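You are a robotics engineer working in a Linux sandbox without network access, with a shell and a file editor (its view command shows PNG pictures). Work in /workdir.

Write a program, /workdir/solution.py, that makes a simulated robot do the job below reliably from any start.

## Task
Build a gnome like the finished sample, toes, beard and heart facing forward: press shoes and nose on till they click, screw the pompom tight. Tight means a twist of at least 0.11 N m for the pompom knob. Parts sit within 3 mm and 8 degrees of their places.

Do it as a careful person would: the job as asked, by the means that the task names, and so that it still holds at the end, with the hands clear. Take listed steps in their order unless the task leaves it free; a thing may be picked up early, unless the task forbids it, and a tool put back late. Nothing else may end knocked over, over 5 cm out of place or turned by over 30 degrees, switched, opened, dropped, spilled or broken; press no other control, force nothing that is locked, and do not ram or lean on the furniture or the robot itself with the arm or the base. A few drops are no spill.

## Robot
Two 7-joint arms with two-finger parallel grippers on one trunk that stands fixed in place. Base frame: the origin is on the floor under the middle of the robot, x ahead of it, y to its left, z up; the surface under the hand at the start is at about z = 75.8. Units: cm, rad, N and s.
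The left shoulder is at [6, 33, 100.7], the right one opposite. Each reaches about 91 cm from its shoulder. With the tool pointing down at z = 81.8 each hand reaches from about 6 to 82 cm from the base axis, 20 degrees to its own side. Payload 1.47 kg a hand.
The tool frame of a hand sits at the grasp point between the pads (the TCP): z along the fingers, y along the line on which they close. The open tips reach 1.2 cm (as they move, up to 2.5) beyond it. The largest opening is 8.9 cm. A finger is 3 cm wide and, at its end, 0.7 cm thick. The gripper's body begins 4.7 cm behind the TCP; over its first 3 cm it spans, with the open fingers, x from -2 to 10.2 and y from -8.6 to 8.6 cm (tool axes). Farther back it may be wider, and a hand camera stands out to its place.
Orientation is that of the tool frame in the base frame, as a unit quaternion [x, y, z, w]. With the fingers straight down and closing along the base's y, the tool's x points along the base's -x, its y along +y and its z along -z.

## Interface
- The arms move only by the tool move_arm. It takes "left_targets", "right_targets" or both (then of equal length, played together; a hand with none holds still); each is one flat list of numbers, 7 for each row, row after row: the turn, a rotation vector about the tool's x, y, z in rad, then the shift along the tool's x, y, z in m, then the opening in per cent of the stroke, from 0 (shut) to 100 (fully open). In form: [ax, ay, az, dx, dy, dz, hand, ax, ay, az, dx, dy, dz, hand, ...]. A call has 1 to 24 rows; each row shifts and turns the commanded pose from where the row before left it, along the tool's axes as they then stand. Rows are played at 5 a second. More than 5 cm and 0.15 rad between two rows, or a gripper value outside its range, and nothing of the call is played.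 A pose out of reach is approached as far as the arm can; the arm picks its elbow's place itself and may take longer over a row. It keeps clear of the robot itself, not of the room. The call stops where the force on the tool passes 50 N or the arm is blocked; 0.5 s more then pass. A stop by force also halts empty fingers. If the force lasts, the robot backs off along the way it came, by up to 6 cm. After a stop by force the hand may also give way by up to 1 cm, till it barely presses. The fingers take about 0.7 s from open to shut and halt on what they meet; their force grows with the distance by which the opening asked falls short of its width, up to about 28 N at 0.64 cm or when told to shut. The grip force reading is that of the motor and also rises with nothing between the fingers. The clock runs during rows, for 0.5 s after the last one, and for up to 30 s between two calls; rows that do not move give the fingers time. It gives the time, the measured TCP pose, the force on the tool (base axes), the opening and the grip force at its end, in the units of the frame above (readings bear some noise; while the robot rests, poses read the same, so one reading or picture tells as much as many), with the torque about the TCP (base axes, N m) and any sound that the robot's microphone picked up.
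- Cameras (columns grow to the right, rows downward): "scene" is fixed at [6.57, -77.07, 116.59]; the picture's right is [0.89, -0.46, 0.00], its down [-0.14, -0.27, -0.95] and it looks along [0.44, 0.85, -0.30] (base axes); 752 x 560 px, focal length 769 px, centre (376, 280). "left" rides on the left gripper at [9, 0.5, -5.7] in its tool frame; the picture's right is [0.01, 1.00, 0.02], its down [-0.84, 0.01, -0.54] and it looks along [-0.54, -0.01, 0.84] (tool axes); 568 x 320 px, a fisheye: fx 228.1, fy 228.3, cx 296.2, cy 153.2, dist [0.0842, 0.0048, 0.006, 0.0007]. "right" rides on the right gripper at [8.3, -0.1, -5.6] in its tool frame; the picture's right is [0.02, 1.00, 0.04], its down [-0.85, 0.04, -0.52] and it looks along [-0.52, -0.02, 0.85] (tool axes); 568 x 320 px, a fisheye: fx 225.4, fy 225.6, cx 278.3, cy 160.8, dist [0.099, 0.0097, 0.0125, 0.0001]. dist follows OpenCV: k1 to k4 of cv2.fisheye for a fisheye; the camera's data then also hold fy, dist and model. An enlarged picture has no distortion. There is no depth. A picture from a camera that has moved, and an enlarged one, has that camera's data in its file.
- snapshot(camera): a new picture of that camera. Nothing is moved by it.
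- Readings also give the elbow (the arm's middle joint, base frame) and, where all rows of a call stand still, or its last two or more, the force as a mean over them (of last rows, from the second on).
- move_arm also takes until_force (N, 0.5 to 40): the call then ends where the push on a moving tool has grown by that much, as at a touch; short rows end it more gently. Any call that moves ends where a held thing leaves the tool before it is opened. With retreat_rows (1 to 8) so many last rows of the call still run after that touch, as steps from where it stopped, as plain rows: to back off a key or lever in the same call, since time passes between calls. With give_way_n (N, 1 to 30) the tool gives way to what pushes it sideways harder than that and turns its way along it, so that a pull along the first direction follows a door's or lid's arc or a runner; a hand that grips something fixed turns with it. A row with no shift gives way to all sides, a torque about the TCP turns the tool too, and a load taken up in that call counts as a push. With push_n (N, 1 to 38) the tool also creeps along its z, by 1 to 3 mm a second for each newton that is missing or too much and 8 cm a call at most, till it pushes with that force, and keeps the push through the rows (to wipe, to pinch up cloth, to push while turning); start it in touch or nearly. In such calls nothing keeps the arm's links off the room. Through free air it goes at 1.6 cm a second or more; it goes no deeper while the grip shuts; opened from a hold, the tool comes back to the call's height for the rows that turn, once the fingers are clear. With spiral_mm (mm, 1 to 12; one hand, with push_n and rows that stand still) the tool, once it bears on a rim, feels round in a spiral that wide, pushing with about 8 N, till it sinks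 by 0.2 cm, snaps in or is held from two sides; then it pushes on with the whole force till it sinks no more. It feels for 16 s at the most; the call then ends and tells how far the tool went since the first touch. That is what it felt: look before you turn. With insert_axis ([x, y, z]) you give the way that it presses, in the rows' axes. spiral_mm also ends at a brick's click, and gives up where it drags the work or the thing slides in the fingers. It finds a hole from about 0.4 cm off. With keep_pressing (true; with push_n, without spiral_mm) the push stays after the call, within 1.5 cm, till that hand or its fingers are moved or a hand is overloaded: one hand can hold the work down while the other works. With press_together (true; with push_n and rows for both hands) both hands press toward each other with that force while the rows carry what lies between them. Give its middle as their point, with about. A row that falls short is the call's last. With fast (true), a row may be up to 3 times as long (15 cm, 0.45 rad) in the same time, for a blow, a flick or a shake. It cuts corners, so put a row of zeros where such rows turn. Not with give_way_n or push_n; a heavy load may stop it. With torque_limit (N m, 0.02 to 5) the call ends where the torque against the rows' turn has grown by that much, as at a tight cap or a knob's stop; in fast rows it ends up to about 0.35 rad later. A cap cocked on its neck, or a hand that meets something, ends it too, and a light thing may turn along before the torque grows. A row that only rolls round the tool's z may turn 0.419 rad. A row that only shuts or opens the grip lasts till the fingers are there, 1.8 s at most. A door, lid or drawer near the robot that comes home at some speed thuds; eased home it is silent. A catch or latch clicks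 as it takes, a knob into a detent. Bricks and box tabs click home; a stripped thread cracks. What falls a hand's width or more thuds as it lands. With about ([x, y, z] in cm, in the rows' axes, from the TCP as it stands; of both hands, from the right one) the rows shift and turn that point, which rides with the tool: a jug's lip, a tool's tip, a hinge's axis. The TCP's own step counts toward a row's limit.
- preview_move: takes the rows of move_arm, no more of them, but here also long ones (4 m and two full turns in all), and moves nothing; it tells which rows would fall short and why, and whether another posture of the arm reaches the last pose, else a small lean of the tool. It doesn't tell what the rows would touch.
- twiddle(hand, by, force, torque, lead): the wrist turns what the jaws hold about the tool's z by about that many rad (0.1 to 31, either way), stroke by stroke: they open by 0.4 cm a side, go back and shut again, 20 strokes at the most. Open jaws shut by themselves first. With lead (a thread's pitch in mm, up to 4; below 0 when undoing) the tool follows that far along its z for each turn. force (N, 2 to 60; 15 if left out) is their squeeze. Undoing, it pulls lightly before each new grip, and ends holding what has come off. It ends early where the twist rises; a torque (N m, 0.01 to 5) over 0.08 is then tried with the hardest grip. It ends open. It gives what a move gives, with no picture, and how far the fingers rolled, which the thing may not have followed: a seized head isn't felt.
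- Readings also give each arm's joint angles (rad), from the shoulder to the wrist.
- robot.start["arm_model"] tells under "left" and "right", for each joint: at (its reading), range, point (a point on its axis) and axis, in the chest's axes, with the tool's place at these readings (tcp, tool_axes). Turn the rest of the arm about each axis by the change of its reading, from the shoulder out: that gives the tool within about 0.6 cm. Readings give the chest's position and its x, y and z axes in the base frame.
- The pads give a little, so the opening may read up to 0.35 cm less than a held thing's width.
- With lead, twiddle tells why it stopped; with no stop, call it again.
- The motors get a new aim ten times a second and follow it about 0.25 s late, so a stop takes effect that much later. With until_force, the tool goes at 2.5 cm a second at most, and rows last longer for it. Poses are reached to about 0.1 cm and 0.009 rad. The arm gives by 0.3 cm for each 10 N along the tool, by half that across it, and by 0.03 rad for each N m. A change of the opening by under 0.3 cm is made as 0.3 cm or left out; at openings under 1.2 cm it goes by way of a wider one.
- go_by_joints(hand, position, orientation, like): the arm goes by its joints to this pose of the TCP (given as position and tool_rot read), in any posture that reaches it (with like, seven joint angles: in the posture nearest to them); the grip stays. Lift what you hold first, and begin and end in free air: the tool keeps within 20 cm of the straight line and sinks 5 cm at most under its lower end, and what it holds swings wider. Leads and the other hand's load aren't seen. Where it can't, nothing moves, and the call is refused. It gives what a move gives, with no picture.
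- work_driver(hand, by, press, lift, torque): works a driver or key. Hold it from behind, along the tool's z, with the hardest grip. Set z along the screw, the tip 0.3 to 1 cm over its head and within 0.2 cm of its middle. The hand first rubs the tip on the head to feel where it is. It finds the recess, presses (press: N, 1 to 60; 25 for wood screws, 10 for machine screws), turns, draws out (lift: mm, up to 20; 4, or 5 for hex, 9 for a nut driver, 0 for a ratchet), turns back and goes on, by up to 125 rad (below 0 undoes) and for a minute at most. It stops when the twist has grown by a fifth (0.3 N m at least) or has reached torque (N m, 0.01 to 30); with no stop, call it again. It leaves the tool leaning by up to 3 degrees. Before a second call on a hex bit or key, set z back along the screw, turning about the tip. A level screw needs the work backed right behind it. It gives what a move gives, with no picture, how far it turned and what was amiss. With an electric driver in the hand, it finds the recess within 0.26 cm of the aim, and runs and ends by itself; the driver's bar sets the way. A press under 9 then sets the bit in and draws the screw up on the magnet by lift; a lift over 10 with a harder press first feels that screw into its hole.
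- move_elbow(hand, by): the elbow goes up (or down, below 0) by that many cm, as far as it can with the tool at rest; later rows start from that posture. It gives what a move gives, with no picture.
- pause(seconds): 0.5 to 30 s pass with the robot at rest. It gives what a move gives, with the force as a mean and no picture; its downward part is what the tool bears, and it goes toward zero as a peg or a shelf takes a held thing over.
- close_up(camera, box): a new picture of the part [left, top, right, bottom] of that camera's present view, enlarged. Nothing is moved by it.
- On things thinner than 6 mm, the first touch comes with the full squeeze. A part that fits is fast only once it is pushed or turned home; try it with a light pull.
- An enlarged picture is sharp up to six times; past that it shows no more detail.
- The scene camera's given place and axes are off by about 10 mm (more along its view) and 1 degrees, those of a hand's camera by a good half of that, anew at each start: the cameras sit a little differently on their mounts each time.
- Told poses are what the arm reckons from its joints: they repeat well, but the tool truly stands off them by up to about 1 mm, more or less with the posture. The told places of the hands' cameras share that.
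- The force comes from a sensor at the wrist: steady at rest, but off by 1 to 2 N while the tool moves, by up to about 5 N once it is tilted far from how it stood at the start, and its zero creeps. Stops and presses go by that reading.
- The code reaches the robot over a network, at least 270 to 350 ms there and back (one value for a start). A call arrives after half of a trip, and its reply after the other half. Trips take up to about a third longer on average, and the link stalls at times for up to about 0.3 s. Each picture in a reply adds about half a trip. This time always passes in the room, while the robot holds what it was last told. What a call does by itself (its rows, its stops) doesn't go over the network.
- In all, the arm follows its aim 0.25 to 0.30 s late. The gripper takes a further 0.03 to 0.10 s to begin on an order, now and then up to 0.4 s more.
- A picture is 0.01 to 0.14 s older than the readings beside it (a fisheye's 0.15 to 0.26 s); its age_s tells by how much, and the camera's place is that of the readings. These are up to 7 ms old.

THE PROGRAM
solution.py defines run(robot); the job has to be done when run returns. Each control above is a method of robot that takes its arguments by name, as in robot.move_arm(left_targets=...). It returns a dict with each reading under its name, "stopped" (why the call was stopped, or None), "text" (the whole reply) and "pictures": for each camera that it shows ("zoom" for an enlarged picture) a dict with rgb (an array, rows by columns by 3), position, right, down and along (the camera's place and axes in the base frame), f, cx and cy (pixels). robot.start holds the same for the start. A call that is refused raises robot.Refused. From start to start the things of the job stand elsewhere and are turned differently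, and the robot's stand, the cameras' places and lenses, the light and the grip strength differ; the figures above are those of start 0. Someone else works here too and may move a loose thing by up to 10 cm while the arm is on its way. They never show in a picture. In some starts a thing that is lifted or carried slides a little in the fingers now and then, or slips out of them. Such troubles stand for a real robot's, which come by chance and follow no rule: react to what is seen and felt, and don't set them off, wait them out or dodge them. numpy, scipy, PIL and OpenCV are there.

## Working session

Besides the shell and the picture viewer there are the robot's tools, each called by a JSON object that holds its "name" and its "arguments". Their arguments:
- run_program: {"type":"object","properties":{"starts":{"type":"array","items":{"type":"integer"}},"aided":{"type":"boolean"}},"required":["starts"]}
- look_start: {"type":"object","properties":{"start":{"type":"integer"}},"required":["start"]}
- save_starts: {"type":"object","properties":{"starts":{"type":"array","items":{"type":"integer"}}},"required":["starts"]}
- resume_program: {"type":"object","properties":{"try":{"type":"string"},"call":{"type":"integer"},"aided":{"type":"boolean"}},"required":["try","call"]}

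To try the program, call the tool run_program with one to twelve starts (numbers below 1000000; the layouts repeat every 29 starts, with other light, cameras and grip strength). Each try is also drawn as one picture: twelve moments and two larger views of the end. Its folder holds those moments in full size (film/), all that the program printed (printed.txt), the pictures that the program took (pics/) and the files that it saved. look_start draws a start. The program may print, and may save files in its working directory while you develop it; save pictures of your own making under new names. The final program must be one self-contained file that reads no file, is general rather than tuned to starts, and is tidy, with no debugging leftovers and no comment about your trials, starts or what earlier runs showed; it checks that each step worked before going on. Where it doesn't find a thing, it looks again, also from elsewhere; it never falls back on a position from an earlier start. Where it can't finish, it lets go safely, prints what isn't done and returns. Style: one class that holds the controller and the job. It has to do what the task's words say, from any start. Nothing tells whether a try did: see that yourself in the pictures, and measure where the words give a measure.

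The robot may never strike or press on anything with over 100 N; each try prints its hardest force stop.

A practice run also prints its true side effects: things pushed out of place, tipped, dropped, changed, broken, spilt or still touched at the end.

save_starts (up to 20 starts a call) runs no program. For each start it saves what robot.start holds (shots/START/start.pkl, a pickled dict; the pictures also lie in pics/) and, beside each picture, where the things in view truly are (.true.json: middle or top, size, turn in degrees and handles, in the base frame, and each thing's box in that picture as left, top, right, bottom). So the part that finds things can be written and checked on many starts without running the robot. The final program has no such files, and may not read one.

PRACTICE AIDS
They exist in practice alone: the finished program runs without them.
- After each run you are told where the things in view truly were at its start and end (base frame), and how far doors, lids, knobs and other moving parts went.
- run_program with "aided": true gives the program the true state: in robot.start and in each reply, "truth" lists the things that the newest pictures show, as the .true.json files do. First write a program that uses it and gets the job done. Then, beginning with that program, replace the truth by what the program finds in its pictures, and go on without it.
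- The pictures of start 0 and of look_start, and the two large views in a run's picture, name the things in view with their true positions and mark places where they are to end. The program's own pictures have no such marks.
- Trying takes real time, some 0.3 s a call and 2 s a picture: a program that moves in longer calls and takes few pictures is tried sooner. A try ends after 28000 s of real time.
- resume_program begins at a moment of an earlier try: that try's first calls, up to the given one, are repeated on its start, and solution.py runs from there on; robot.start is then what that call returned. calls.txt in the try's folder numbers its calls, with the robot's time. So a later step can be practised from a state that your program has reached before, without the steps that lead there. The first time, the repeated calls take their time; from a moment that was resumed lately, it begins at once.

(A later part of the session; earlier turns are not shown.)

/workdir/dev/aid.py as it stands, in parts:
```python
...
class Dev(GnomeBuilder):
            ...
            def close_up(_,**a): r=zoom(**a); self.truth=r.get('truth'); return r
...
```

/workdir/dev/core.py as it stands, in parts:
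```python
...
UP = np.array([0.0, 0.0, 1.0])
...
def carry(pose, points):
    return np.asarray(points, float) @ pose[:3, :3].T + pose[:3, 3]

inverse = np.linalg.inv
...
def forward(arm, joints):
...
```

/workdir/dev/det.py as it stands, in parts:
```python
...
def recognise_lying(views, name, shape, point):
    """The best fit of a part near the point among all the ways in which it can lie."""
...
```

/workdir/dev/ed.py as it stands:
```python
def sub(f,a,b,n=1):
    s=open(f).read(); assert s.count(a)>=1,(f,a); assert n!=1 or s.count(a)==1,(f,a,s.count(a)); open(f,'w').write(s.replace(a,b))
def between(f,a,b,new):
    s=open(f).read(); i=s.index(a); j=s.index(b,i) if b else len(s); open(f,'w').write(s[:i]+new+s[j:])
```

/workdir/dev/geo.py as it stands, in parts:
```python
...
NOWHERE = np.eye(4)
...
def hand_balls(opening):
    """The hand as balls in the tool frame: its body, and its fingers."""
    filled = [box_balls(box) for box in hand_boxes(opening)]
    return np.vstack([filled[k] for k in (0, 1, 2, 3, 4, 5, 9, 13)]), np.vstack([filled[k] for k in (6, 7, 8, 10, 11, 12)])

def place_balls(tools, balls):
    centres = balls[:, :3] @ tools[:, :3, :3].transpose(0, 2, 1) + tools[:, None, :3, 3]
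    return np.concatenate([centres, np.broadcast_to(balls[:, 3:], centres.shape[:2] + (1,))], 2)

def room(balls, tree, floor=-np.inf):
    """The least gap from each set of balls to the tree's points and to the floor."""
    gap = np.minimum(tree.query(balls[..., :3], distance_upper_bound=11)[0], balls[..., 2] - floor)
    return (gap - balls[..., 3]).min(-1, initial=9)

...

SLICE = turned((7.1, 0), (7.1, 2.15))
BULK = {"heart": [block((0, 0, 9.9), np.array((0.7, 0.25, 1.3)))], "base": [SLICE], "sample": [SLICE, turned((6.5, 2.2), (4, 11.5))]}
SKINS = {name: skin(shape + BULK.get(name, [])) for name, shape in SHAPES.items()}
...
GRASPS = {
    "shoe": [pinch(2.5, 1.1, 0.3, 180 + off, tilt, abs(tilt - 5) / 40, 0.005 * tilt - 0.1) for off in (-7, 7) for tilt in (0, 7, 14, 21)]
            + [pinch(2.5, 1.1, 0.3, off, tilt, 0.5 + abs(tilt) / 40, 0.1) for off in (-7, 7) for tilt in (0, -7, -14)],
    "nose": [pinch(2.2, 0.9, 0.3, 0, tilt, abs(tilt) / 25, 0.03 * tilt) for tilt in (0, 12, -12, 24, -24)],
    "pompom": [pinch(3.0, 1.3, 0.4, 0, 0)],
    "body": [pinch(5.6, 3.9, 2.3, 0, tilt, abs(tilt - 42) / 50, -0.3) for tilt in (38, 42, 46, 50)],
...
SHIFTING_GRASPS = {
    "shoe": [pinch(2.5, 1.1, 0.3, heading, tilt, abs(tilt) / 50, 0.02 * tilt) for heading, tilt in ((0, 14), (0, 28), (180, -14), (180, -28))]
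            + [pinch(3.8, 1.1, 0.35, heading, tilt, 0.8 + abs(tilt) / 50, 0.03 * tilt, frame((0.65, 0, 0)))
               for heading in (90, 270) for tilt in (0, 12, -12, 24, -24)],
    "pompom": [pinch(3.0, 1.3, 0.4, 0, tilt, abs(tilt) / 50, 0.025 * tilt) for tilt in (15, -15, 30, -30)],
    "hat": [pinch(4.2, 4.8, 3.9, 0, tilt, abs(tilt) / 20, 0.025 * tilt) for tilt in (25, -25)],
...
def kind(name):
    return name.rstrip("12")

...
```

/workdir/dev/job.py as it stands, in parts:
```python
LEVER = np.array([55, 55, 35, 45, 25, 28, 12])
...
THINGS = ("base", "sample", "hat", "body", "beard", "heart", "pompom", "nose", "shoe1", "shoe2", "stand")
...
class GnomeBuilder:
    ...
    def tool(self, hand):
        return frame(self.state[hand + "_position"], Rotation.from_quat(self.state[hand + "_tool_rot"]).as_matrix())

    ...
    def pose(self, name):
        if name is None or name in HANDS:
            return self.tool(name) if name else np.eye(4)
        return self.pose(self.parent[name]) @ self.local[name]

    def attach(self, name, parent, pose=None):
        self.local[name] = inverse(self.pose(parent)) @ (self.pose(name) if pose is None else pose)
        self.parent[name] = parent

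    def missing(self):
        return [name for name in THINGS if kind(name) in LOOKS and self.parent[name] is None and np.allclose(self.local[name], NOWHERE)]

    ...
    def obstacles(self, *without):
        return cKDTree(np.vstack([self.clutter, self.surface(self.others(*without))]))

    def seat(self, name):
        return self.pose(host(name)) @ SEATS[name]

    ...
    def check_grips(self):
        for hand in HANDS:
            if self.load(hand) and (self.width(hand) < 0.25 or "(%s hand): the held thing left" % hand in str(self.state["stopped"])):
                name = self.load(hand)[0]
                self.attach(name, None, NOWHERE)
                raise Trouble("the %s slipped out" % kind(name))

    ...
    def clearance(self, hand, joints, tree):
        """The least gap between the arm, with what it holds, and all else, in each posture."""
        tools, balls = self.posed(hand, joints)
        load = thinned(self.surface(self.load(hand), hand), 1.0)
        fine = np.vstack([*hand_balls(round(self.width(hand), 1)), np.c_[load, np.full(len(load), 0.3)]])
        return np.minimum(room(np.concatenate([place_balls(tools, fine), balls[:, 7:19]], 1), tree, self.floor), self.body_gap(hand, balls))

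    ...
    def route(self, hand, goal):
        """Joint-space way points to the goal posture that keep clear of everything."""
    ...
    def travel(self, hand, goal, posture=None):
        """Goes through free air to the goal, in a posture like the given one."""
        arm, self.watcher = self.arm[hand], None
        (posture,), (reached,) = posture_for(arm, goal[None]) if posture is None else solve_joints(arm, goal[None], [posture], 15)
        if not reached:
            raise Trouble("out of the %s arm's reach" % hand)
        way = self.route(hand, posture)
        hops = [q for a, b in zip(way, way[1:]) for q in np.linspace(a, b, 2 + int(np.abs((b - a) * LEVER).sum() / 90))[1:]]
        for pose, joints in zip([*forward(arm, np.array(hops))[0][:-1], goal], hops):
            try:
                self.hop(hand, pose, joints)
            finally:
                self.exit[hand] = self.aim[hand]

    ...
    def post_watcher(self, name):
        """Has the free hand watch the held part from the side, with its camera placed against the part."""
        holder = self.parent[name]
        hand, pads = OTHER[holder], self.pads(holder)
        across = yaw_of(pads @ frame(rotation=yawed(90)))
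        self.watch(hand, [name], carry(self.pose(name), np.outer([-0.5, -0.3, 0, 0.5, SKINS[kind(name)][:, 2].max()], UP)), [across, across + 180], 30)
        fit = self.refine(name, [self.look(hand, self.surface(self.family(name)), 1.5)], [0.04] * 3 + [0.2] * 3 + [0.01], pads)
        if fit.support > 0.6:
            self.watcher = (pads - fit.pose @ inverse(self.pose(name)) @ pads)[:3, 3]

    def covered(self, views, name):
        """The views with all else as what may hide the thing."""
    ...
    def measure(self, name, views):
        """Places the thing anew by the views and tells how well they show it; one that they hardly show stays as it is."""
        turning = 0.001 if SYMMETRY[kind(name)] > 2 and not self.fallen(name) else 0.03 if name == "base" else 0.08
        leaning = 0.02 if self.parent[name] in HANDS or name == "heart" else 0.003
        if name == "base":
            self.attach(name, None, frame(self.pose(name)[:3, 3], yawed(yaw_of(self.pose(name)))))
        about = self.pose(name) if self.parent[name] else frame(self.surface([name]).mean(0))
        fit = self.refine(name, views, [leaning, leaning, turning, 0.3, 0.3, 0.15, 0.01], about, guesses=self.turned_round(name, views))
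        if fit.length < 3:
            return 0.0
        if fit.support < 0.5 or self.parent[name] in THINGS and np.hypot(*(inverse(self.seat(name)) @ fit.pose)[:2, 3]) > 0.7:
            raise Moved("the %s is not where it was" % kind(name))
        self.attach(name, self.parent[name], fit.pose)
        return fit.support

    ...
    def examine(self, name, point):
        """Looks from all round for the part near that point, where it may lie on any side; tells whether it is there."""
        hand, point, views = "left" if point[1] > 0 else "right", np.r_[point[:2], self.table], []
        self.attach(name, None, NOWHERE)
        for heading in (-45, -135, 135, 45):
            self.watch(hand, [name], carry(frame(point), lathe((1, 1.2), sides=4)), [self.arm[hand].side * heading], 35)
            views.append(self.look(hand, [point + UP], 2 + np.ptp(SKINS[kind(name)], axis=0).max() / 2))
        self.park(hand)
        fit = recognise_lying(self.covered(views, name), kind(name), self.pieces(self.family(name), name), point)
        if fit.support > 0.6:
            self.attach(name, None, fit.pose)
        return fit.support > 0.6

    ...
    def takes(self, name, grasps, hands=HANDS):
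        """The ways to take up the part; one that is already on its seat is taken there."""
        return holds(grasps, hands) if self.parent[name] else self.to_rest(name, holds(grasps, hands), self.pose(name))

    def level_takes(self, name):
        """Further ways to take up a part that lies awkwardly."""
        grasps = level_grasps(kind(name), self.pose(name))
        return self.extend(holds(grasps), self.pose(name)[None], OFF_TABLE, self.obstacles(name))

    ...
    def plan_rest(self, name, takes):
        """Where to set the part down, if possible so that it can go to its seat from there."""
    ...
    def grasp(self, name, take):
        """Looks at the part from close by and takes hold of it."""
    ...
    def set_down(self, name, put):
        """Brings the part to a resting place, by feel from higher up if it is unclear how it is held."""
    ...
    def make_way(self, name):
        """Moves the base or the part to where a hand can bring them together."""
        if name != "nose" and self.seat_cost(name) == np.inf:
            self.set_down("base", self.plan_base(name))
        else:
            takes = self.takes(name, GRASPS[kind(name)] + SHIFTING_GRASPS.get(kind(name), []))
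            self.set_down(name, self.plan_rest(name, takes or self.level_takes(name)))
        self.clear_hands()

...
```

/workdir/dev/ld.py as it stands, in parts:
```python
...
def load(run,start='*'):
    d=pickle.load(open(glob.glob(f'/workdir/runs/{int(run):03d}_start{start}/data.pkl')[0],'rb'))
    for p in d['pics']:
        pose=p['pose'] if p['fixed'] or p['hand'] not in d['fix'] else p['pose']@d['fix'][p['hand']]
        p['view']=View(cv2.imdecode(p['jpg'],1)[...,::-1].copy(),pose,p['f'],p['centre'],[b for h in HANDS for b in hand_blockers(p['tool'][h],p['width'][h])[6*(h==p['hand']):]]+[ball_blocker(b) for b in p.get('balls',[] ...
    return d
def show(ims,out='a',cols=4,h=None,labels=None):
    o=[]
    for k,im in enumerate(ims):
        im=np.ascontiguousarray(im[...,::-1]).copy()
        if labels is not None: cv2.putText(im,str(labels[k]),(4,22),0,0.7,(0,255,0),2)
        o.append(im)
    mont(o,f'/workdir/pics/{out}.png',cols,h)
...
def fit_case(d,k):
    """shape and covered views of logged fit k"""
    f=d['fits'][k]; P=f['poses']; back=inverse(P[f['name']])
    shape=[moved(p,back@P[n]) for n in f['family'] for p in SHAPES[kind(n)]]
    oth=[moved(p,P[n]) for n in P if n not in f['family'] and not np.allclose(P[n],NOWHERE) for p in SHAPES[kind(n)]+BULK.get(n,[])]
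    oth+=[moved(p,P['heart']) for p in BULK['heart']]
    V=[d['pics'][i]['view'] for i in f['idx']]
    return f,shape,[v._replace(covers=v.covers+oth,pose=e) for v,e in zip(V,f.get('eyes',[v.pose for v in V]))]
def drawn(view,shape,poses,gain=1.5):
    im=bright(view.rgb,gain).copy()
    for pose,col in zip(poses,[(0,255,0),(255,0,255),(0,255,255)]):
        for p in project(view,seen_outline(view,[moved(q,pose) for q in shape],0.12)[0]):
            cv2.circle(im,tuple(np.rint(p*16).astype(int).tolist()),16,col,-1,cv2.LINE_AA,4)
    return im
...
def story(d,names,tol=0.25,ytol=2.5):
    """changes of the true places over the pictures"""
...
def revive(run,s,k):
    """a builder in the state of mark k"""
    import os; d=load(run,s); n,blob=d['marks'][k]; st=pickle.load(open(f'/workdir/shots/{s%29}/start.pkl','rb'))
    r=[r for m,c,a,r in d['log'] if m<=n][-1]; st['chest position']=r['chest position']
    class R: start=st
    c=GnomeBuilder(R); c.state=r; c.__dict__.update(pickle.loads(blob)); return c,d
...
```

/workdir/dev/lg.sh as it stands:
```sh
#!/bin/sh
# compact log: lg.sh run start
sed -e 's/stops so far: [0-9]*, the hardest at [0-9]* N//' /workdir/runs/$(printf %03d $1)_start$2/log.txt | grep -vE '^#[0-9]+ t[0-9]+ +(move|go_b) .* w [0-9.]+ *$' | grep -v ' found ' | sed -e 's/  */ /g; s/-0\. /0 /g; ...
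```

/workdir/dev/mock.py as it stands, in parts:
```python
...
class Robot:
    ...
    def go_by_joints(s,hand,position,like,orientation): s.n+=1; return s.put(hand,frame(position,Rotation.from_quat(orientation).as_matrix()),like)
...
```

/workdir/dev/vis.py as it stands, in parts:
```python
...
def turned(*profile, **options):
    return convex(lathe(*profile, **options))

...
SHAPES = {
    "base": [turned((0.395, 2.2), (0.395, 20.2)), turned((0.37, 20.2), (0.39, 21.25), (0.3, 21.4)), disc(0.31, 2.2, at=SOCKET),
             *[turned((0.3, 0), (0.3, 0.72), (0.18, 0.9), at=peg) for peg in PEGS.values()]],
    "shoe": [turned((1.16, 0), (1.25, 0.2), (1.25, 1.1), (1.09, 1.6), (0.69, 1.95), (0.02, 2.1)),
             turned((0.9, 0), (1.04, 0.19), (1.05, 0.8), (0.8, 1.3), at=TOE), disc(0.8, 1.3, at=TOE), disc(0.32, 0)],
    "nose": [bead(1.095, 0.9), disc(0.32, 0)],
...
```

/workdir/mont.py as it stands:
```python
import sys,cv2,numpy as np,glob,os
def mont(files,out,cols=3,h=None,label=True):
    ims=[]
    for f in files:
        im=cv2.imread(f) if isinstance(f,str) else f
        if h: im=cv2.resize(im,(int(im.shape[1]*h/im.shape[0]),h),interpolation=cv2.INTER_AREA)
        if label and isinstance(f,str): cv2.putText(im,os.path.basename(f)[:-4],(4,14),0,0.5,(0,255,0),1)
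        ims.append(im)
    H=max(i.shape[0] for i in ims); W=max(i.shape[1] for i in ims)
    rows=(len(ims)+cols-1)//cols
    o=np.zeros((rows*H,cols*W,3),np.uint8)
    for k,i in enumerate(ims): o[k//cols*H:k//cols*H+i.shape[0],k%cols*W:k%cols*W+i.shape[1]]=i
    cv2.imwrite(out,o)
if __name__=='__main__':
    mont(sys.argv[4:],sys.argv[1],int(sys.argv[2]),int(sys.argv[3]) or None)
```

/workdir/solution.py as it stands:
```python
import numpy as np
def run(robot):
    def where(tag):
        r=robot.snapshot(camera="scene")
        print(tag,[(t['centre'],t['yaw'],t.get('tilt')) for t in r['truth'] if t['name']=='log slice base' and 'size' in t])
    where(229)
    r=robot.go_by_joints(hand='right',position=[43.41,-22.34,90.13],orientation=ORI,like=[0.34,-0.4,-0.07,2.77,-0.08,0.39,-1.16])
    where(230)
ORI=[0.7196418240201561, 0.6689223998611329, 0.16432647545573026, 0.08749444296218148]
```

```bash
cd /workdir/dev; sed -n '/^def hand_boxes/,/^def [a-z_]*(.*$/p' core.py | head -30; sed -n '/^def arm_balls/,/^$/p' core.py;  OMP_NUM_THREADS=1 python - <<'E'
exec(open('ld.py').read())
d=load(34,345)
L={n:(c,a,r) for n,c,a,r in d['log']}
c,_=revive(34,345,1)
q0=np.array(L[229][2]['right_joint angles']); q1=np.array(L[230][1]['like'])
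Q=np.linspace(q0,q1,21); c.state=L[229][2]
print(c.clearance('right',Q,c.obstacles('shoe2')))
T=forward(c.arm['right'],Q)[0]
top=carry(c.pose('base'),np.array([0,0,21.4]))
for t in T[::2]: print(t[:3,3],t[:3,2],'rod top in tool',carry(inverse(t),top))
E
ls ../runs/035_start345/film
```

```text
def hand_boxes(opening):
    """The hand as rounded boxes in the tool frame: centre, half sizes, radius."""
    tip, y = fingertip(opening), opening / 2
    boxes = [(0, 0, -7, 1.4, 4.4, 1.5, 0.8), (0, 0, -10.5, 1.9, 4.2, 1.5, 1), (0, 0, -14, 1.7, 3, 1.5, 2),
             (-4.4, 0, -10, 1.25, 1.4, 2, 0), (9.2, 0, -8.2, 0.2, 0.4, 0.2, 1.6), (6, 0, -10.7, 2, 0.3, 1, 0.5)]
    for side in (-1, 1):
        boxes += [(0, side * (y + 0.33), tip - 1.9, 1.5, 0.33, 1.9, 0), (0, side * (y + 0.9), tip - 2.9, 0.85, 0.4, 2, 0),
                  (0, side * (y + 1), tip - 5.2, 0.7, 0.2, 0.6, 0.7), (0, side * (4.2 + 0.62 * y), -5.4 - 0.4 * y, 0.1, 0.8, 0.8, 0.8)]
    return np.array(boxes)

def arm_balls(tool, points, axes, side):
def arm_balls(tool, points, axes, side):
    """The arm's links as balls (x, y, z, radius), the wrist's first."""
    flange = [tool[:, :3, 3] - back * tool[:, :3, 2] for back in (17.5, 21, 24.7, 27)]
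    centres = flange + [(flange[2] + points[:, 5]) / 2] + [points[:, 5] + side * k * axes[:, 4] for k in range(0, 31, 5)]
    centres += [points[:, 3], (points[:, 3] + points[:, 1]) / 2, points[:, 1], points[:, 1] - 11 * UP, points[:, 1] - 22 * UP]
    radii = [4.6, 4.3, 4.3, 4.3, 5.5] + [6] * 7 + [8] * 5
    return np.concatenate([np.stack(centres, 1), np.tile(radii, (len(tool), 1))[..., None]], 2)

[5.16 5.13 5.16 5.26 5.43 4.78 4.34 4.27 4.61 5.3  5.95 6.07 5.33 3.97 3.02 2.8  3.31 4.5  6.03 6.27 6.01]
[ 44.31 -21.17  91.45] [ 0.27  0.33 -0.9 ] rod top in tool [-9.8  -2.69 -3.05]
[ 44.16 -21.47  91.21] [ 0.27  0.3  -0.91] rod top in tool [-8.34 -6.29 -3.28]
[ 44.04 -21.73  91.01] [ 0.27  0.27 -0.92] rod top in tool [-5.53 -9.16 -3.48]
[ 43.93 -21.96  90.83] [ 0.28  0.25 -0.93] rod top in tool [ -1.7  -10.79  -3.65]
[ 43.84 -22.16  90.67] [ 0.29  0.22 -0.93] rod top in tool [  2.57 -10.81  -3.8 ]
[ 43.76 -22.3   90.54] [ 0.29  0.19 -0.94] rod top in tool [ 6.61 -9.12 -3.93]
[ 43.68 -22.41  90.43] [ 0.3   0.17 -0.94] rod top in tool [ 9.74 -5.92 -4.02]
[ 43.62 -22.47  90.34] [ 0.31  0.15 -0.94] rod top in tool [11.39 -1.66 -4.07]
[ 43.55 -22.48  90.26] [ 0.33  0.13 -0.94] rod top in tool [11.22  2.98 -4.1 ]
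[ 43.48 -22.45  90.19] [ 0.34  0.11 -0.93] rod top in tool [ 9.18  7.25 -4.09]
[ 43.4  -22.36  90.14] [ 0.35  0.09 -0.93] rod top in tool [ 5.54 10.39 -4.05]
00_0s.png
01_26s.png
02_44s.png
03_68s.png
04_89s.png
05_118s.png
06_164s.png
07_207s.png
08_244s.png
09_301s.png
10_354s.png
11_397s.png
```

```bash
cd /workdir/dev; OMP_NUM_THREADS=1 python - <<'E'
exec(open('ld.py').read())
d=load(34,345)
L={n:(c,a,r) for n,c,a,r in d['log']}
c,_=revive(34,345,1)
q0=np.array(L[229][2]['right_joint angles']); q1=np.array(L[230][1]['like'])
Q=np.array([q0+s*(q1-q0) for s in (.2,.4,.55,.62,.66,.7,.73,.76,.8,.9)])
T=forward(c.arm['right'],Q)[0]
G=[(t[:3,3].tolist(),Rotation.from_matrix(t[:3,:3]).as_quat().tolist(),q.tolist()) for t,q in zip(T,Q)]
open('/workdir/solution.py','w').write('''
G=%r
def run(robot):
    for p,o,q in G:
        r=robot.go_by_joints(hand='right',position=p,orientation=o,like=q)
        s=robot.close_up(camera="scene",box=[330,200,630,500])
        print(round(q[6],2),r['right_contact_force'],[(t['centre'],t['yaw'],t.get('tilt')) for t in s['truth'] if t['name']=='log slice base' and 'size' in t])
'''%G)
E
```

```text
(no output)
```

{"name": "resume_program", "arguments": {"try": "034_start345", "call": 229, "aided": true}}

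```text
start 345: the program ran to its end; ended at 410 s after 20 calls; force stops 0; side effects: gnome shoe is still touched; picture: runs/036_start345/film.png
truly, at the start (base frame, cm): log slice base middle [51.9, -18.1, 87.6], turned -99.0 degrees; gnome body middle [38.1, -40.5, 80.1], turned 11.0 degrees; gnome beard middle [59.0, 9.0, 82.8], turned -104.0 degrees; gnome hat middle [52.2, -35.2, 81.3], turned -93.0 degrees; heart pick middle [43.5, -1.9, 77.4], turned 149.0 degrees; gnome shoe middle [43.1, -24.0, 77.9], turned -51.0 degrees; gnome shoe middle [48.1, 7.2, 77.9], turned -178.0 degrees; gnome nose middle [40.7, -34.5, 77.9], turned 79.0 degrees; pompom knob middle [39.4, -13.1, 78.2], turned 165.0 degrees; sample sign middle [46.8, 17.6, 78.8], turned -113.0 degrees; finished sample gnome middle [63.3, 22.8, 88.4], turned -102.0 degrees; drying stand middle [58.5, 6.6, 80.9], turned -104.0 degrees; loose rose head middle [60.1, -39.7, 79.0], turned -85.0 degrees; loose rose head middle [69.7, -28.2, 79.0], turned -68.0 degrees; small wooden heart middle [71.4, -18.3, 77.7], turned 40.0 degrees; pliers middle [73.0, 4.0, 77.9], turned 59.0 degrees
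truly, at the end (base frame, cm): log slice base middle [51.8, -18.1, 87.6], turned -99.0 degrees; gnome body middle [38.1, -40.5, 80.1], turned 11.0 degrees; gnome beard middle [59.0, 9.0, 82.8], turned -104.0 degrees; gnome hat middle [52.2, -35.2, 81.3], turned -93.0 degrees; heart pick middle [43.5, -1.9, 77.4], turned 149.0 degrees; gnome shoe middle [44.5, -21.6, 88.6], turned 145.0 degrees; gnome shoe middle [46.5, -19.2, 80.1], turned -100.0 degrees; gnome nose middle [40.7, -34.5, 77.9], turned 79.0 degrees; pompom knob middle [39.4, -13.1, 78.2], turned 165.0 degrees; loose rose head middle [60.1, -39.7, 79.0], turned -85.0 degrees; loose rose head middle [69.7, -28.2, 79.0], turned -68.0 degrees; small wooden heart middle [71.4, -18.3, 77.7], turned 40.0 degrees; drying stand middle [58.5, 6.6, 80.9], turned -104.0 degrees; small wooden heart middle [77.3, -24.2, 77.7], turned 60.0 degrees; hot glue stick middle [76.0, -8.0, 77.7], turned 94.0 degrees; loose rose head middle [67.5, -49.2, 79.0], turned -177.0 degrees
1.52 [0.4, 0.2, -0.8] [([51.8, -18.1, 87.6], -99.0, 0)]
0.85 [0.4, 0.2, -1.0] [([51.8, -18.1, 87.6], -99.0, 0)]
0.35 [-0.1, 0.1, -0.8] [([51.8, -18.1, 87.6], -99.0, 0)]
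0.11 [0.3, 0.3, -0.8] [([51.8, -18.1, 87.6], -99.0, 0)]
-0.02 [0.3, 0.1, -0.9] [([51.8, -18.1, 87.6], -99.0, 0)]
-0.16 [0.4, 0.3, -0.9] [([51.8, -18.1, 87.6], -99.0, 0)]
-0.26 [0.1, 0.6, -1.0] [([51.8, -18.1, 87.6], -99.0, 0)]
-0.36 [0.1, 0.3, -0.8] [([51.8, -18.1, 87.6], -99.0, 0)]
-0.49 [0.0, 0.2, -0.6] [([51.8, -18.1, 87.6], -99.0, 0)]
-0.83 [0.6, 0.5, -0.7] [([51.8, -18.1, 87.6], -99.0, 0)]
```

```bash
cd /workdir/dev; cat > t_hop.py <<'E'
import sys
exec(open('ld.py').read())
d=load(34,345)
L={n:(c,a,r) for n,c,a,r in d['log']}
c,_=revive(34,345,1)
q0=np.array(L[229][2]['right_joint angles']); q1=np.array(L[230][1]['like'])
Q=np.array([q0+float(s)*(q1-q0) for s in sys.argv[1:]])
T=forward(c.arm['right'],Q)[0]
G=[(t[:3,3].tolist(),Rotation.from_matrix(t[:3,:3]).as_quat().tolist(),q.tolist()) for t,q in zip(T,Q)]
open('/workdir/solution.py','w').write('''
G=%r
def run(robot):
    for p,o,q in G:
        r=robot.go_by_joints(hand='right',position=p,orientation=o,like=q)
        s=robot.close_up(camera="scene",box=[330,200,630,500])
        print(round(q[6],2),r['t'],r['right_contact_force'],[(t['centre'],t['yaw'],t.get('tilt')) for t in s['truth'] if t['name']=='log slice base' and 'size' in t])
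'''%G)
E
OMP_NUM_THREADS=1 python t_hop.py 0.3 0.6 0.9 0.6 1 0.5 1 0.3 1 0.15 1 0.15 0 1
```

```text
(no output)
```

{"name": "resume_program", "arguments": {"try": "034_start345", "call": 229, "aided": true}}

```text
start 345: the program ran to its end; ended at 441 s after 28 calls; force stops 0; side effects: gnome shoe is still touched; picture: runs/037_start345/film.png
truly, at the start (base frame, cm): log slice base middle [51.9, -18.1, 87.6], turned -99.0 degrees; gnome body middle [38.1, -40.5, 80.1], turned 11.0 degrees; gnome beard middle [59.0, 9.0, 82.8], turned -104.0 degrees; gnome hat middle [52.2, -35.2, 81.3], turned -93.0 degrees; heart pick middle [43.5, -1.9, 77.4], turned 149.0 degrees; gnome shoe middle [43.1, -24.0, 77.9], turned -51.0 degrees; gnome shoe middle [48.1, 7.2, 77.9], turned -178.0 degrees; gnome nose middle [40.7, -34.5, 77.9], turned 79.0 degrees; pompom knob middle [39.4, -13.1, 78.2], turned 165.0 degrees; sample sign middle [46.8, 17.6, 78.8], turned -113.0 degrees; finished sample gnome middle [63.3, 22.8, 88.4], turned -102.0 degrees; drying stand middle [58.5, 6.6, 80.9], turned -104.0 degrees; loose rose head middle [60.1, -39.7, 79.0], turned -85.0 degrees; loose rose head middle [69.7, -28.2, 79.0], turned -68.0 degrees; small wooden heart middle [71.4, -18.3, 77.7], turned 40.0 degrees; pliers middle [73.0, 4.0, 77.9], turned 59.0 degrees
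truly, at the end (base frame, cm): log slice base middle [51.1, -19.8, 87.6], turned -100.0 degrees; gnome body middle [38.1, -40.5, 80.1], turned 11.0 degrees; gnome beard middle [59.0, 9.0, 82.8], turned -104.0 degrees; gnome hat middle [52.2, -35.2, 81.3], turned -93.0 degrees; heart pick middle [43.5, -1.9, 77.4], turned 149.0 degrees; gnome shoe middle [44.3, -21.4, 88.4], turned 169.0 degrees; gnome shoe middle [45.7, -20.8, 80.1], turned -100.0 degrees; gnome nose middle [40.7, -34.5, 77.9], turned 79.0 degrees; pompom knob middle [39.4, -13.1, 78.2], turned 165.0 degrees; loose rose head middle [60.1, -39.7, 79.0], turned -85.0 degrees; loose rose head middle [69.7, -28.2, 79.0], turned -68.0 degrees; small wooden heart middle [71.4, -18.3, 77.7], turned 40.0 degrees; drying stand middle [58.5, 6.6, 80.9], turned -104.0 degrees; small wooden heart middle [77.3, -24.2, 77.7], turned 60.0 degrees; hot glue stick middle [76.0, -8.0, 77.7], turned 94.0 degrees; loose rose head middle [67.5, -49.2, 79.0], turned -177.0 degrees
1.18 393.9 [0.3, -0.3, -0.9] [([51.8, -18.1, 87.6], -99.0, 0)]
0.18 396.4 [0.2, 0.2, -0.8] [([51.8, -18.1, 87.6], -99.0, 0)]
-0.83 399.2 [0.3, 0.3, -1.1] [([51.8, -18.1, 87.6], -99.0, 0)]
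0.18 401.8 [0.4, 0.3, -1.0] [([51.8, -18.1, 87.6], -99.0, 0)]
-1.16 404.7 [0.3, 0.3, -0.9] [([51.8, -18.1, 87.6], -99.0, 0)]
0.51 408.0 [0.2, 0.3, -0.9] [([51.8, -18.1, 87.6], -99.0, 0)]
-1.16 411.3 [0.3, 0.0, -0.6] [([51.8, -18.1, 87.6], -99.0, 0)]
1.18 415.4 [0.8, 0.6, -0.5] [([52.0, -18.5, 87.6], -98.0, 0)]
-1.16 419.4 [0.1, 0.2, -1.1] [([51.9, -19.2, 87.6], -102.0, 0)]
1.68 424.1 [-0.3, 0.2, -0.7] [([51.6, -19.7, 87.6], -103.0, 0)]
-1.16 428.7 [0.4, 0.2, -0.4] [([44.6, -17.0, 89.7], -107.0, 35)]
1.68 433.3 [0.1, -0.2, -0.7] [([51.1, -19.8, 87.6], -100.0, 0)]
2.19 435.3 [0.2, 0.2, -0.9] [([51.1, -19.8, 87.6], -100.0, 0)]
-1.16 440.5 [0.1, 0.1, -0.7] [([51.1, -19.8, 87.6], -100.0, 0)]
```

```bash
cd /workdir/dev; ./lg.sh 34 351 | sed -n '/#894/,/#940/p' | cut -c1-170 | head -22;  ./lg.sh 34 348 | sed -n '/== heart/,/#582/p' | cut -c1-170 | head -8; OMP_NUM_THREADS=1 python - <<'E'
exec(open('ld.py').read())
d=load(34,351)
story(d,['nose'],0.5,400)
ims=[]
for k in (37,70):
    f,shape,views=fit_case(d,k)
    fit=recognise_lying(views,'body',SHAPES['body'],f['before'][:3,3]); print(fit.support,fit.length,fit.pose[:3,3],fit.pose[2,2])
    ims+=[drawn(v,SHAPES['body'],[fit.pose]) for v in views]
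show(ims,cols=4,h=380)
story(load(34,348),['heart'],0.5,10)
E
```

```text
#894 t1614 fit89 base None [51.95 0.4 75.93] 87.0 d [-0.02 -0.02 -0.01] [0.2 0 -0.3] sup 0.86 len 123 err [0 -0.1 0] 0
#894 t1614 fit90 body base [51.93 0.42 78.13] -2.2 d [-0.02 0.02 0] [-0.2 0 0] sup 0.87 len 53 err [-0.1 0 0]
#894 t1614 fit91 shoe1 base [50.2 5.08 78.14] 87.0 d [-0.02 -0.01 0.01] [0 0 0.5] sup 0.93 len 26 err [-0.1 0 0] -0
#894 t1614 fit92 shoe2 base [54.2 4.89 78.13] 87.1 d [0 -0.01 0.02] [0 0 0.5] sup 0.86 len 26 err [-0.1 -0.1 0] 0
#894 t1614 == nose
#903 t1659 fit93 beard None [48.55 25.63 82.74] -168.2 d [0.04 -0.1 0.02] [0 -0.1 -0.2] sup 0.95 len 58 err [-0.1 0.1 0] -0
#907 t1667 grip r [47.76 25.48 85.7] F [-0.8, 0.1, -0.5] tw -0.01 w 5.6 G 27.7 tilt -28
#908 t1667 fit94 beard right [48.56 25.68 82.72] -168.0 d [-0.02 -0.06 -0.02] [0 0.1 0.2] sup 0.95 len 20 err [-0.1 0.1 0] 0
#910 t1672 fit95 base None [51.98 0.32 75.94] 87.0 d [-0.08 -0.03 0.01] [0 0 -0.] sup 0.86 len 12 err [0 -0.2 0.1] 0
#911 t1672 fit96 hat None [61.09 -10.01 76.07] 0.0 d [0 0 0.] [0 0 -0.] sup 0.00 len 0 err [0 0.1 0.2]
#916 t1681 fit97 beard right [46.08 -18.42 83.37] 60.4 d [0.01 0.06 -0.05] [0.6 0.5 0.3] sup 0.86 len 20 err [0 -0.1 -0.1] 0
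#922 t1690 feed 0.07:0 0.33:0 0.43:0 0.64:0 0.66:3 h -6.40
#930 t1701 fit98 nose None [35.72 8.71 75.92] 135.0 d [-0.02 -0.01 -0.12] [0 0 -0.] sup 1.00 len 14 err [0 0 0.]
#935 t1710 !! missed the nose
#939 t1718 -- set down beard
#944 t1730 fit99 beard right [47.69 25.34 91.63] -168.6 d [-0.02 -0.06 0.11] [-0.7 0.4 -0.3] sup 0.89 len 20 err [-0.1 0 0] -1
#954 t1744 feed 0.29:-0 0.50:-0 0.75:0 1.03:-0 1.23:0 1.48:-0 1.72:0 1.77:3 h -1.95
#991 t1803 tour left edge 60 table 75.93
#1024 t1855 tour right edge 64 table 75.93
#1024 t1855 fit100 base None [51.94 0.44 76.04] 87.0 d [0.04 0.01 0.11] [0.2 0.1 -0.1] sup 0.90 len 363 err [0 0 0.2] -0
#1024 t1855 fit101 sample None [45.39 39.31 75.97] -154.8 d [-0.02 -0.04 0.05] [-0.1 0.1 0] sup 0.87 len 154 err [0 0.4 0.1] -1
#1024 t1855 fit102 hat None [61.1 -10.02 76.06] 0.0 d [0.01 -0.01 -0.01] [0 0 -0.] sup 0.94 len 162 err [0 0.1 0.2]
#562 t1004 == heart
#572 t1024 fit76 heart None [44.49 21.91 76.36] 16.4 d [-0.24 -0.05 0.03] [0.1 0.8 0] sup 0.94 len 36 err [0 0 -0.] 138
#578 t1034 feed 0.09:-0 0.16:0 0.16:2
#580 t1036 !! missed the heart
#618 t1102 tour left edge 61 table 75.81
#651 t1157 tour right edge 67 table 75.81
#651 t1157 fit77 base None [54.74 -3.34 75.83] -125.9 d [-0.08 -0.09 -0.04] [-0.1 0 -0.1] sup 0.85 len 369 err [0 0.2 -0.1] 0
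#651 t1157 fit78 sample None [42.94 46.04 75.99] -160.7 d [-0.01 0 0.02] [-0.1 0 0] sup 0.95 len 43 err [-0.1 0.4 0.2] 0
#10  nose[35.7, 8.7, 76.9] -88
#944  nose[37.9, 3.2, 76.9] -98
#1095  nose[47.6, -15.9, 88.2] 2
#1097  nose[45.0, -14.4, 88.2] 2
#1099  nose[50.2, -17.3, 88.2] 2
#1103  nose[46.5, -17.6, 84.2] 3
#1123  nose[46.2, -18.2, 82.8] 2
#1151  nose[43.8, 24.4, 93.1] 102
#1175  nose[44.8, 24.6, 84.2] 103
#1201  nose[44.8, 24.5, 91.1] 103
#1207  nose[52.2, 4.4, 101.0] -4
#1215  nose[52.3, 4.5, 99.6] -5
#1227  nose[52.2, 4.5, 86.8] -4
#1243  nose[52.2, 4.5, 86.2] -3
0.18849840255591055 50.08 [ 47.4  -20.19  79.02] 0.9999999818864346
0.22869955156950672 53.52 [ 47.4  -20.17  78.54] 0.9999990243551209
#9  heart[41.4, 16.9, 76.4] -32
#590  heart[37.9, 10.3, 76.4] -35
#677  heart[58.7, -7.4, 88.4] 144
#679  heart[61.1, -9.1, 88.4] 144
#681  heart[58.7, -7.4, 88.4] 144
#689  heart[58.7, -7.5, 84.9] 144
#703  heart[58.7, -7.5, 83.4] 144
#727  heart[58.8, -7.3, 82.4] 144
```

View /workdir/pics/a.png

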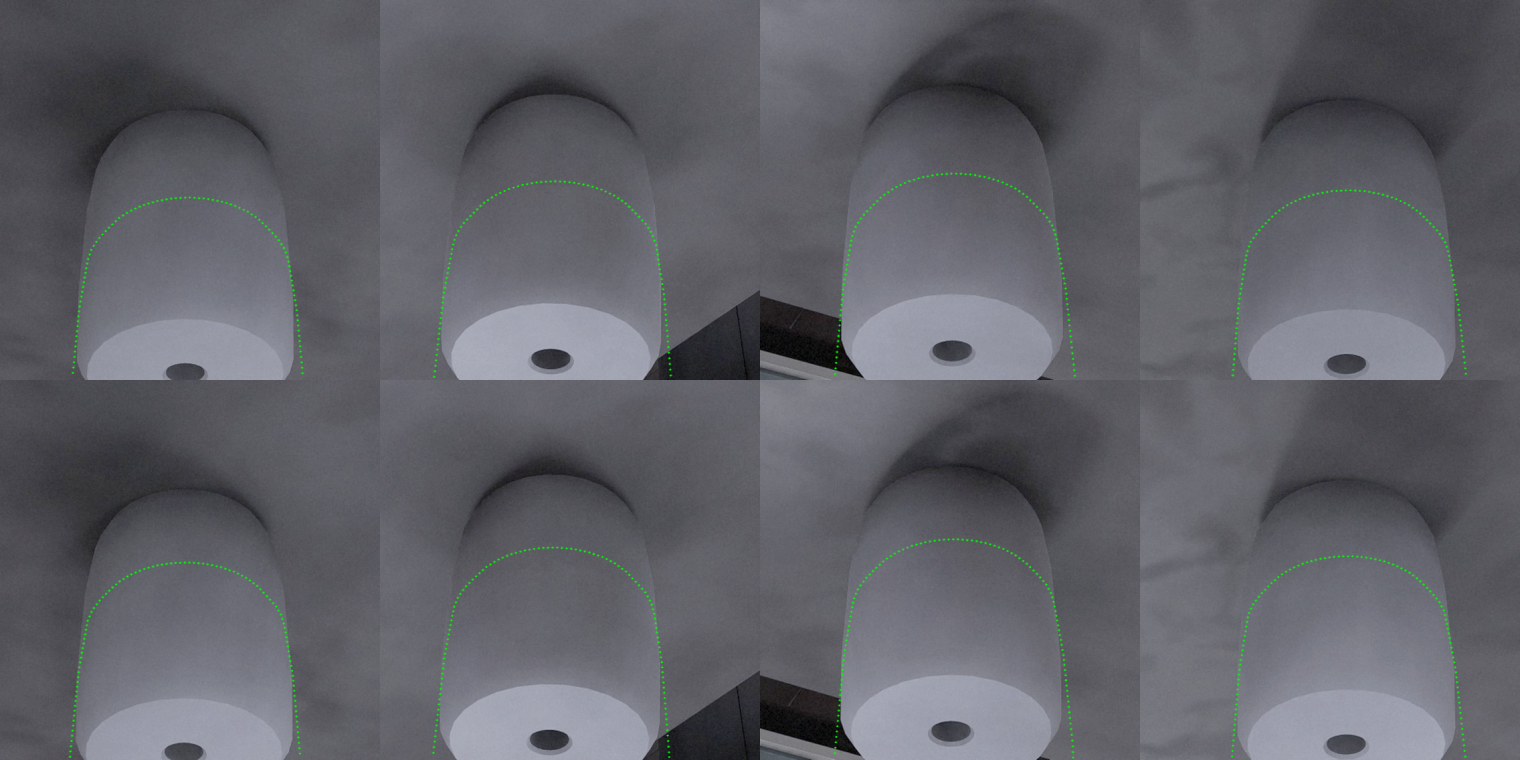

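```bash
cd /workdir/dev; OMP_NUM_THREADS=1 python - <<'E'
exec(open('ld.py').read())
d=load(34,351)
for k in (37,70,38,39,48,49,50,59,60,61,74,80):
    f,shape,views=fit_case(d,k)
    fit=recognise_lying(views,'body',SHAPES['body'],np.r_[f['before'][:2,3],75.93]); print(k,'%.2f %.0f'%(fit.support,fit.length),fit.pose[:3,3],'%.2f'%fit.pose[2,2],[v.rgb.mean().round() for v in views])
E
grep -h 'fit[0-9]* body None' ../runs/03[2-4]*/log.txt | grep -o 'sup 0.[3-7][0-9] len [0-9]* .*' | head -30
```

```text
37 0.58 97 [ 47.36 -20.13  75.89] 1.00 [np.float64(58.0), np.float64(66.0), np.float64(64.0), np.float64(59.0)]
70 0.61 96 [ 47.31 -20.16  75.88] 1.00 [np.float64(60.0), np.float64(65.0), np.float64(67.0), np.float64(71.0)]
38 0.28 97 [ 73.81 -49.8   77.97] 0.04 [np.float64(74.0), np.float64(77.0), np.float64(74.0), np.float64(70.0)]
39 0.25 98 [79.2  -1.75 78.65] 0.08 [np.float64(132.0), np.float64(125.0), np.float64(117.0), np.float64(117.0)]
48 0.41 96 [ 83.45 -63.43  75.55] 0.98 [np.float64(64.0), np.float64(68.0), np.float64(67.0), np.float64(79.0)]
49 0.28 111 [ 89.28 -47.41  78.73] 0.06 [np.float64(65.0), np.float64(68.0), np.float64(93.0), np.float64(85.0)]
50 0.21 108 [55.73 44.73 78.63] -0.02 [np.float64(114.0), np.float64(98.0), np.float64(101.0), np.float64(120.0)]
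59 0.32 103 [73.55 31.13 79.14] -0.13 [np.float64(97.0), np.float64(96.0), np.float64(89.0), np.float64(80.0)]
60 0.24 106 [59.19 17.28 78.75] -0.12 [np.float64(117.0), np.float64(100.0), np.float64(103.0), np.float64(89.0)]
61 0.29 106 [ 99.52 -31.14  78.61] 0.00 [np.float64(75.0), np.float64(66.0), np.float64(72.0), np.float64(74.0)]
74 0.87 106 [41.23 -7.65 78.68] 0.01 [np.float64(70.0), np.float64(69.0), np.float64(76.0), np.float64(65.0)]
80 0.79 96 [ 42.82 -13.91  75.9 ] 1.00 [np.float64(66.0), np.float64(65.0), np.float64(61.0), np.float64(64.0)]
sup 0.64 len 18 err [ 0.   0.1 -0.1]
sup 0.51 len 16 err [ 0.  -0.1  0.2]
sup 0.71 len 62 err [-0.   0.1 -0. ]
sup 0.79 len 169 err [0.  0.1 0.1]
sup 0.55 len 14 err [ 0.   0.2 -0.1]
sup 0.74 len 22 err [-0.   0.   0.1]
sup 0.31 len 12 err [-4.6  6.   0.3]
sup 0.68 len 62 err [-0.   0.1 -0. ]
sup 0.53 len 13 err [ 0.   0.1 -0. ]
```

```bash
cd /workdir/dev; cp job.py old/job_r34.py; cat > e13.py <<'E'
from ed import *
f='job.py'
sub(f,'''        hops = [q for a, b in zip(way, way[1:]) for q in np.linspace(a, b, 2 + int(np.abs((b - a) * LEVER).sum() / 90))[1:]]
''','''        hops = [q for a, b in zip(way, way[1:]) for q in np.linspace(a, b, 2 + int(max(np.abs(b - a) @ LEVER / 90, *np.abs(b - a))))[1:]]
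''')
sub(f,'''        """Goes through free air to the goal, in a posture like the given one."""''','''        """Goes through free air to the goal, in a posture like the given one; short legs keep the arm on its route."""''')
sub(f,'''        if fit.support < 0.5 or self.parent[name] in THINGS and np.hypot(*(inverse(self.seat(name)) @ fit.pose)[:2, 3]) > 0.7:
''','''        x, y, height = (inverse(self.seat(name)) @ fit.pose)[:3, 3] if self.parent[name] in THINGS else np.zeros(3)
        if fit.support < 0.5 or np.hypot(x, y) > 0.7 or height < -0.7:
''')
sub(f,'''        self.attach(name, None, NOWHERE)
        for heading in (-45, -135, 135, 45):''','''        size = np.ptp(SKINS[kind(name)], axis=0).max()
        self.attach(name, None, NOWHERE)
        for heading in (-45, -135, 135, 45):''')
sub(f,'''[point + UP], 2 + np.ptp(SKINS[kind(name)], axis=0).max() / 2))''','''[point + min(0.4 * size, 3) * UP], 1.8 + 0.6 * size))''')
sub(f,'''        if fit.support > 0.6:
            self.attach(name, None, fit.pose)
        return fit.support > 0.6
''','''        if fit.length * (fit.support - 0.52) > 3:
            self.attach(name, None, fit.pose)
        return name not in self.missing()
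''')
sub(f,'''            self.set_down(name, self.plan_rest(name, takes or self.level_takes(name)))''','''            self.set_down(name, self.plan_rest(name, takes or sorted(self.level_takes(name), key=lambda take: take.cost)[:30]))''')
sub('geo.py','SLICE = turned((7.1, 0), (7.1, 2.15))','SLICE = turned((7.45, 0), (7.45, 2.15))')
E
python e13.py; grep -h 'examine[0-9]' ../runs/0[1-3]*/log.txt | wc -l;  cat > t_340.py <<'E'
exec(open('ld.py').read())
c,d=revive(34,340,3)
print(c.pose('shoe2')[:3,3])
t=time.time()
print(len(c.takes('shoe2',GRASPS['shoe'])),len(c.takes('shoe2',SHIFTING_GRASPS['shoe'])))
L=sorted(c.level_takes('shoe2'),key=lambda t:t.cost); print(len(L),time.time()-t)
for k in L[:6]: print(k.cost,k.hand,k.grasp.width,k.grasp.tool[:3,3],k.grasp.tool[:3,2],k.grasp.tool[:3,1])
p=c.plan_rest('shoe2',L[:30]); print(p.cost,p.pose[:3,3],p.grasp.tool[:3,3],time.time()-t)
E
OMP_NUM_THREADS=1 python t_340.py
```

```text
267
[ 48.01 -16.03  75.88]
5 4
46 4.37946081161499
1.7853872988998063 right 2.6 [ 0.9  -0.01  2.64] [ 0. -0. -1.] [-0.02 -1.    0.  ]
2.979004074613591 right 2.6 [ 1.29 -0.02  2.41] [-0.21  0.   -0.98] [-0.02 -1.    0.  ]
3.2002901987887524 left 2.6 [ 0.9  -0.01  2.64] [ 0. -0. -1.] [-0.02 -1.    0.  ]
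3.621928342780935 right 3.0 [ 1.46 -0.55  2.54] [ 0. -0. -1.] [-0.52 -0.86  0.  ]
3.776137912803968 right 3.4 [ 1.27 -0.69  2.54] [ 0. -0. -1.] [ 0.72  0.69 -0.  ]
3.790188939166586 right 3.4 [ 1.27 -0.69  2.54] [ 0. -0. -1.] [-0.72 -0.69  0.  ]
2.294811237354231 [ 45.46 -24.46  75.89] [ 0.9  -0.01  2.64] 23.560633420944214
```

```bash
cd /workdir/dev; cat > t_340.py <<'E'
exec(open('ld.py').read())
c,d=revive(34,340,3)
tree=c.obstacles('shoe2')
for t in c.takes('shoe2',GRASPS['shoe']+SHIFTING_GRASPS['shoe']):
    low=t.pose@t.grasp.tool; b=place_balls(low[None],hand_balls(round(t.grasp.width+SPARE,1))[1])
    r=np.hypot(*(b[0,:,:2]-c.pose('base')[:2,3]).T)-b[0,:,3]; 
    print('%.1f'%t.cost,t.hand,t.grasp.width,t.grasp.tool[:3,2],room(b,tree),r[b[0,:,2]<c.table+2.3].min())
S=SKINS['base']; print(len(S),(S[:,2]<2.18).sum(), np.unique(S[S[:,2]<2.18,2].round(2)))
print(hand_balls(4.3)[1][:12])
E
OMP_NUM_THREADS=1 python t_340.py
```

```text
2.5 left 2.5 [ 0.  0. -1.] [-0.03] 6.83200746596745
1.2 left 2.5 [-0.12  0.01 -0.99] [-0.09] 6.781925479713427
2.3 left 3.8 [ 0.    0.41 -0.91] [-0.08] 4.702707483986779
2.3 left 3.8 [ 0.    0.41 -0.91] [-0.08] 4.702707483986779
1.2 right 2.5 [ 0.  0. -1.] [-0.03] 6.83200746596745
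1.1 right 2.5 [-0.12  0.01 -0.99] [-0.09] 6.781925479713427
2.1 right 2.5 [-0.24  0.03 -0.97] [-0.06] 6.778517161952214
2.3 right 3.8 [ 0.    0.41 -0.91] [-0.08] 4.702707483986779
2.3 right 3.8 [ 0.    0.41 -0.91] [-0.08] 4.702707483986779
1617 1523 [0.   0.27 0.54 0.81 1.08 1.34 1.61 1.88 2.15]
[[-1.17 -2.48 -1.12  0.33]
 [-1.17 -2.48 -0.59  0.33]
 [-1.17 -2.48 -0.07  0.33]
 [-1.17 -2.48  0.45  0.33]
 [-1.17 -2.48  0.98  0.33]
 [-1.17 -2.48  1.5   0.33]
 [-1.17 -2.48  2.02  0.33]
 [-0.58 -2.48 -1.12  0.33]
 [-0.58 -2.48 -0.59  0.33]
 [-0.58 -2.48 -0.07  0.33]
 [-0.58 -2.48  0.45  0.33]
 [-0.58 -2.48  0.98  0.33]]
```

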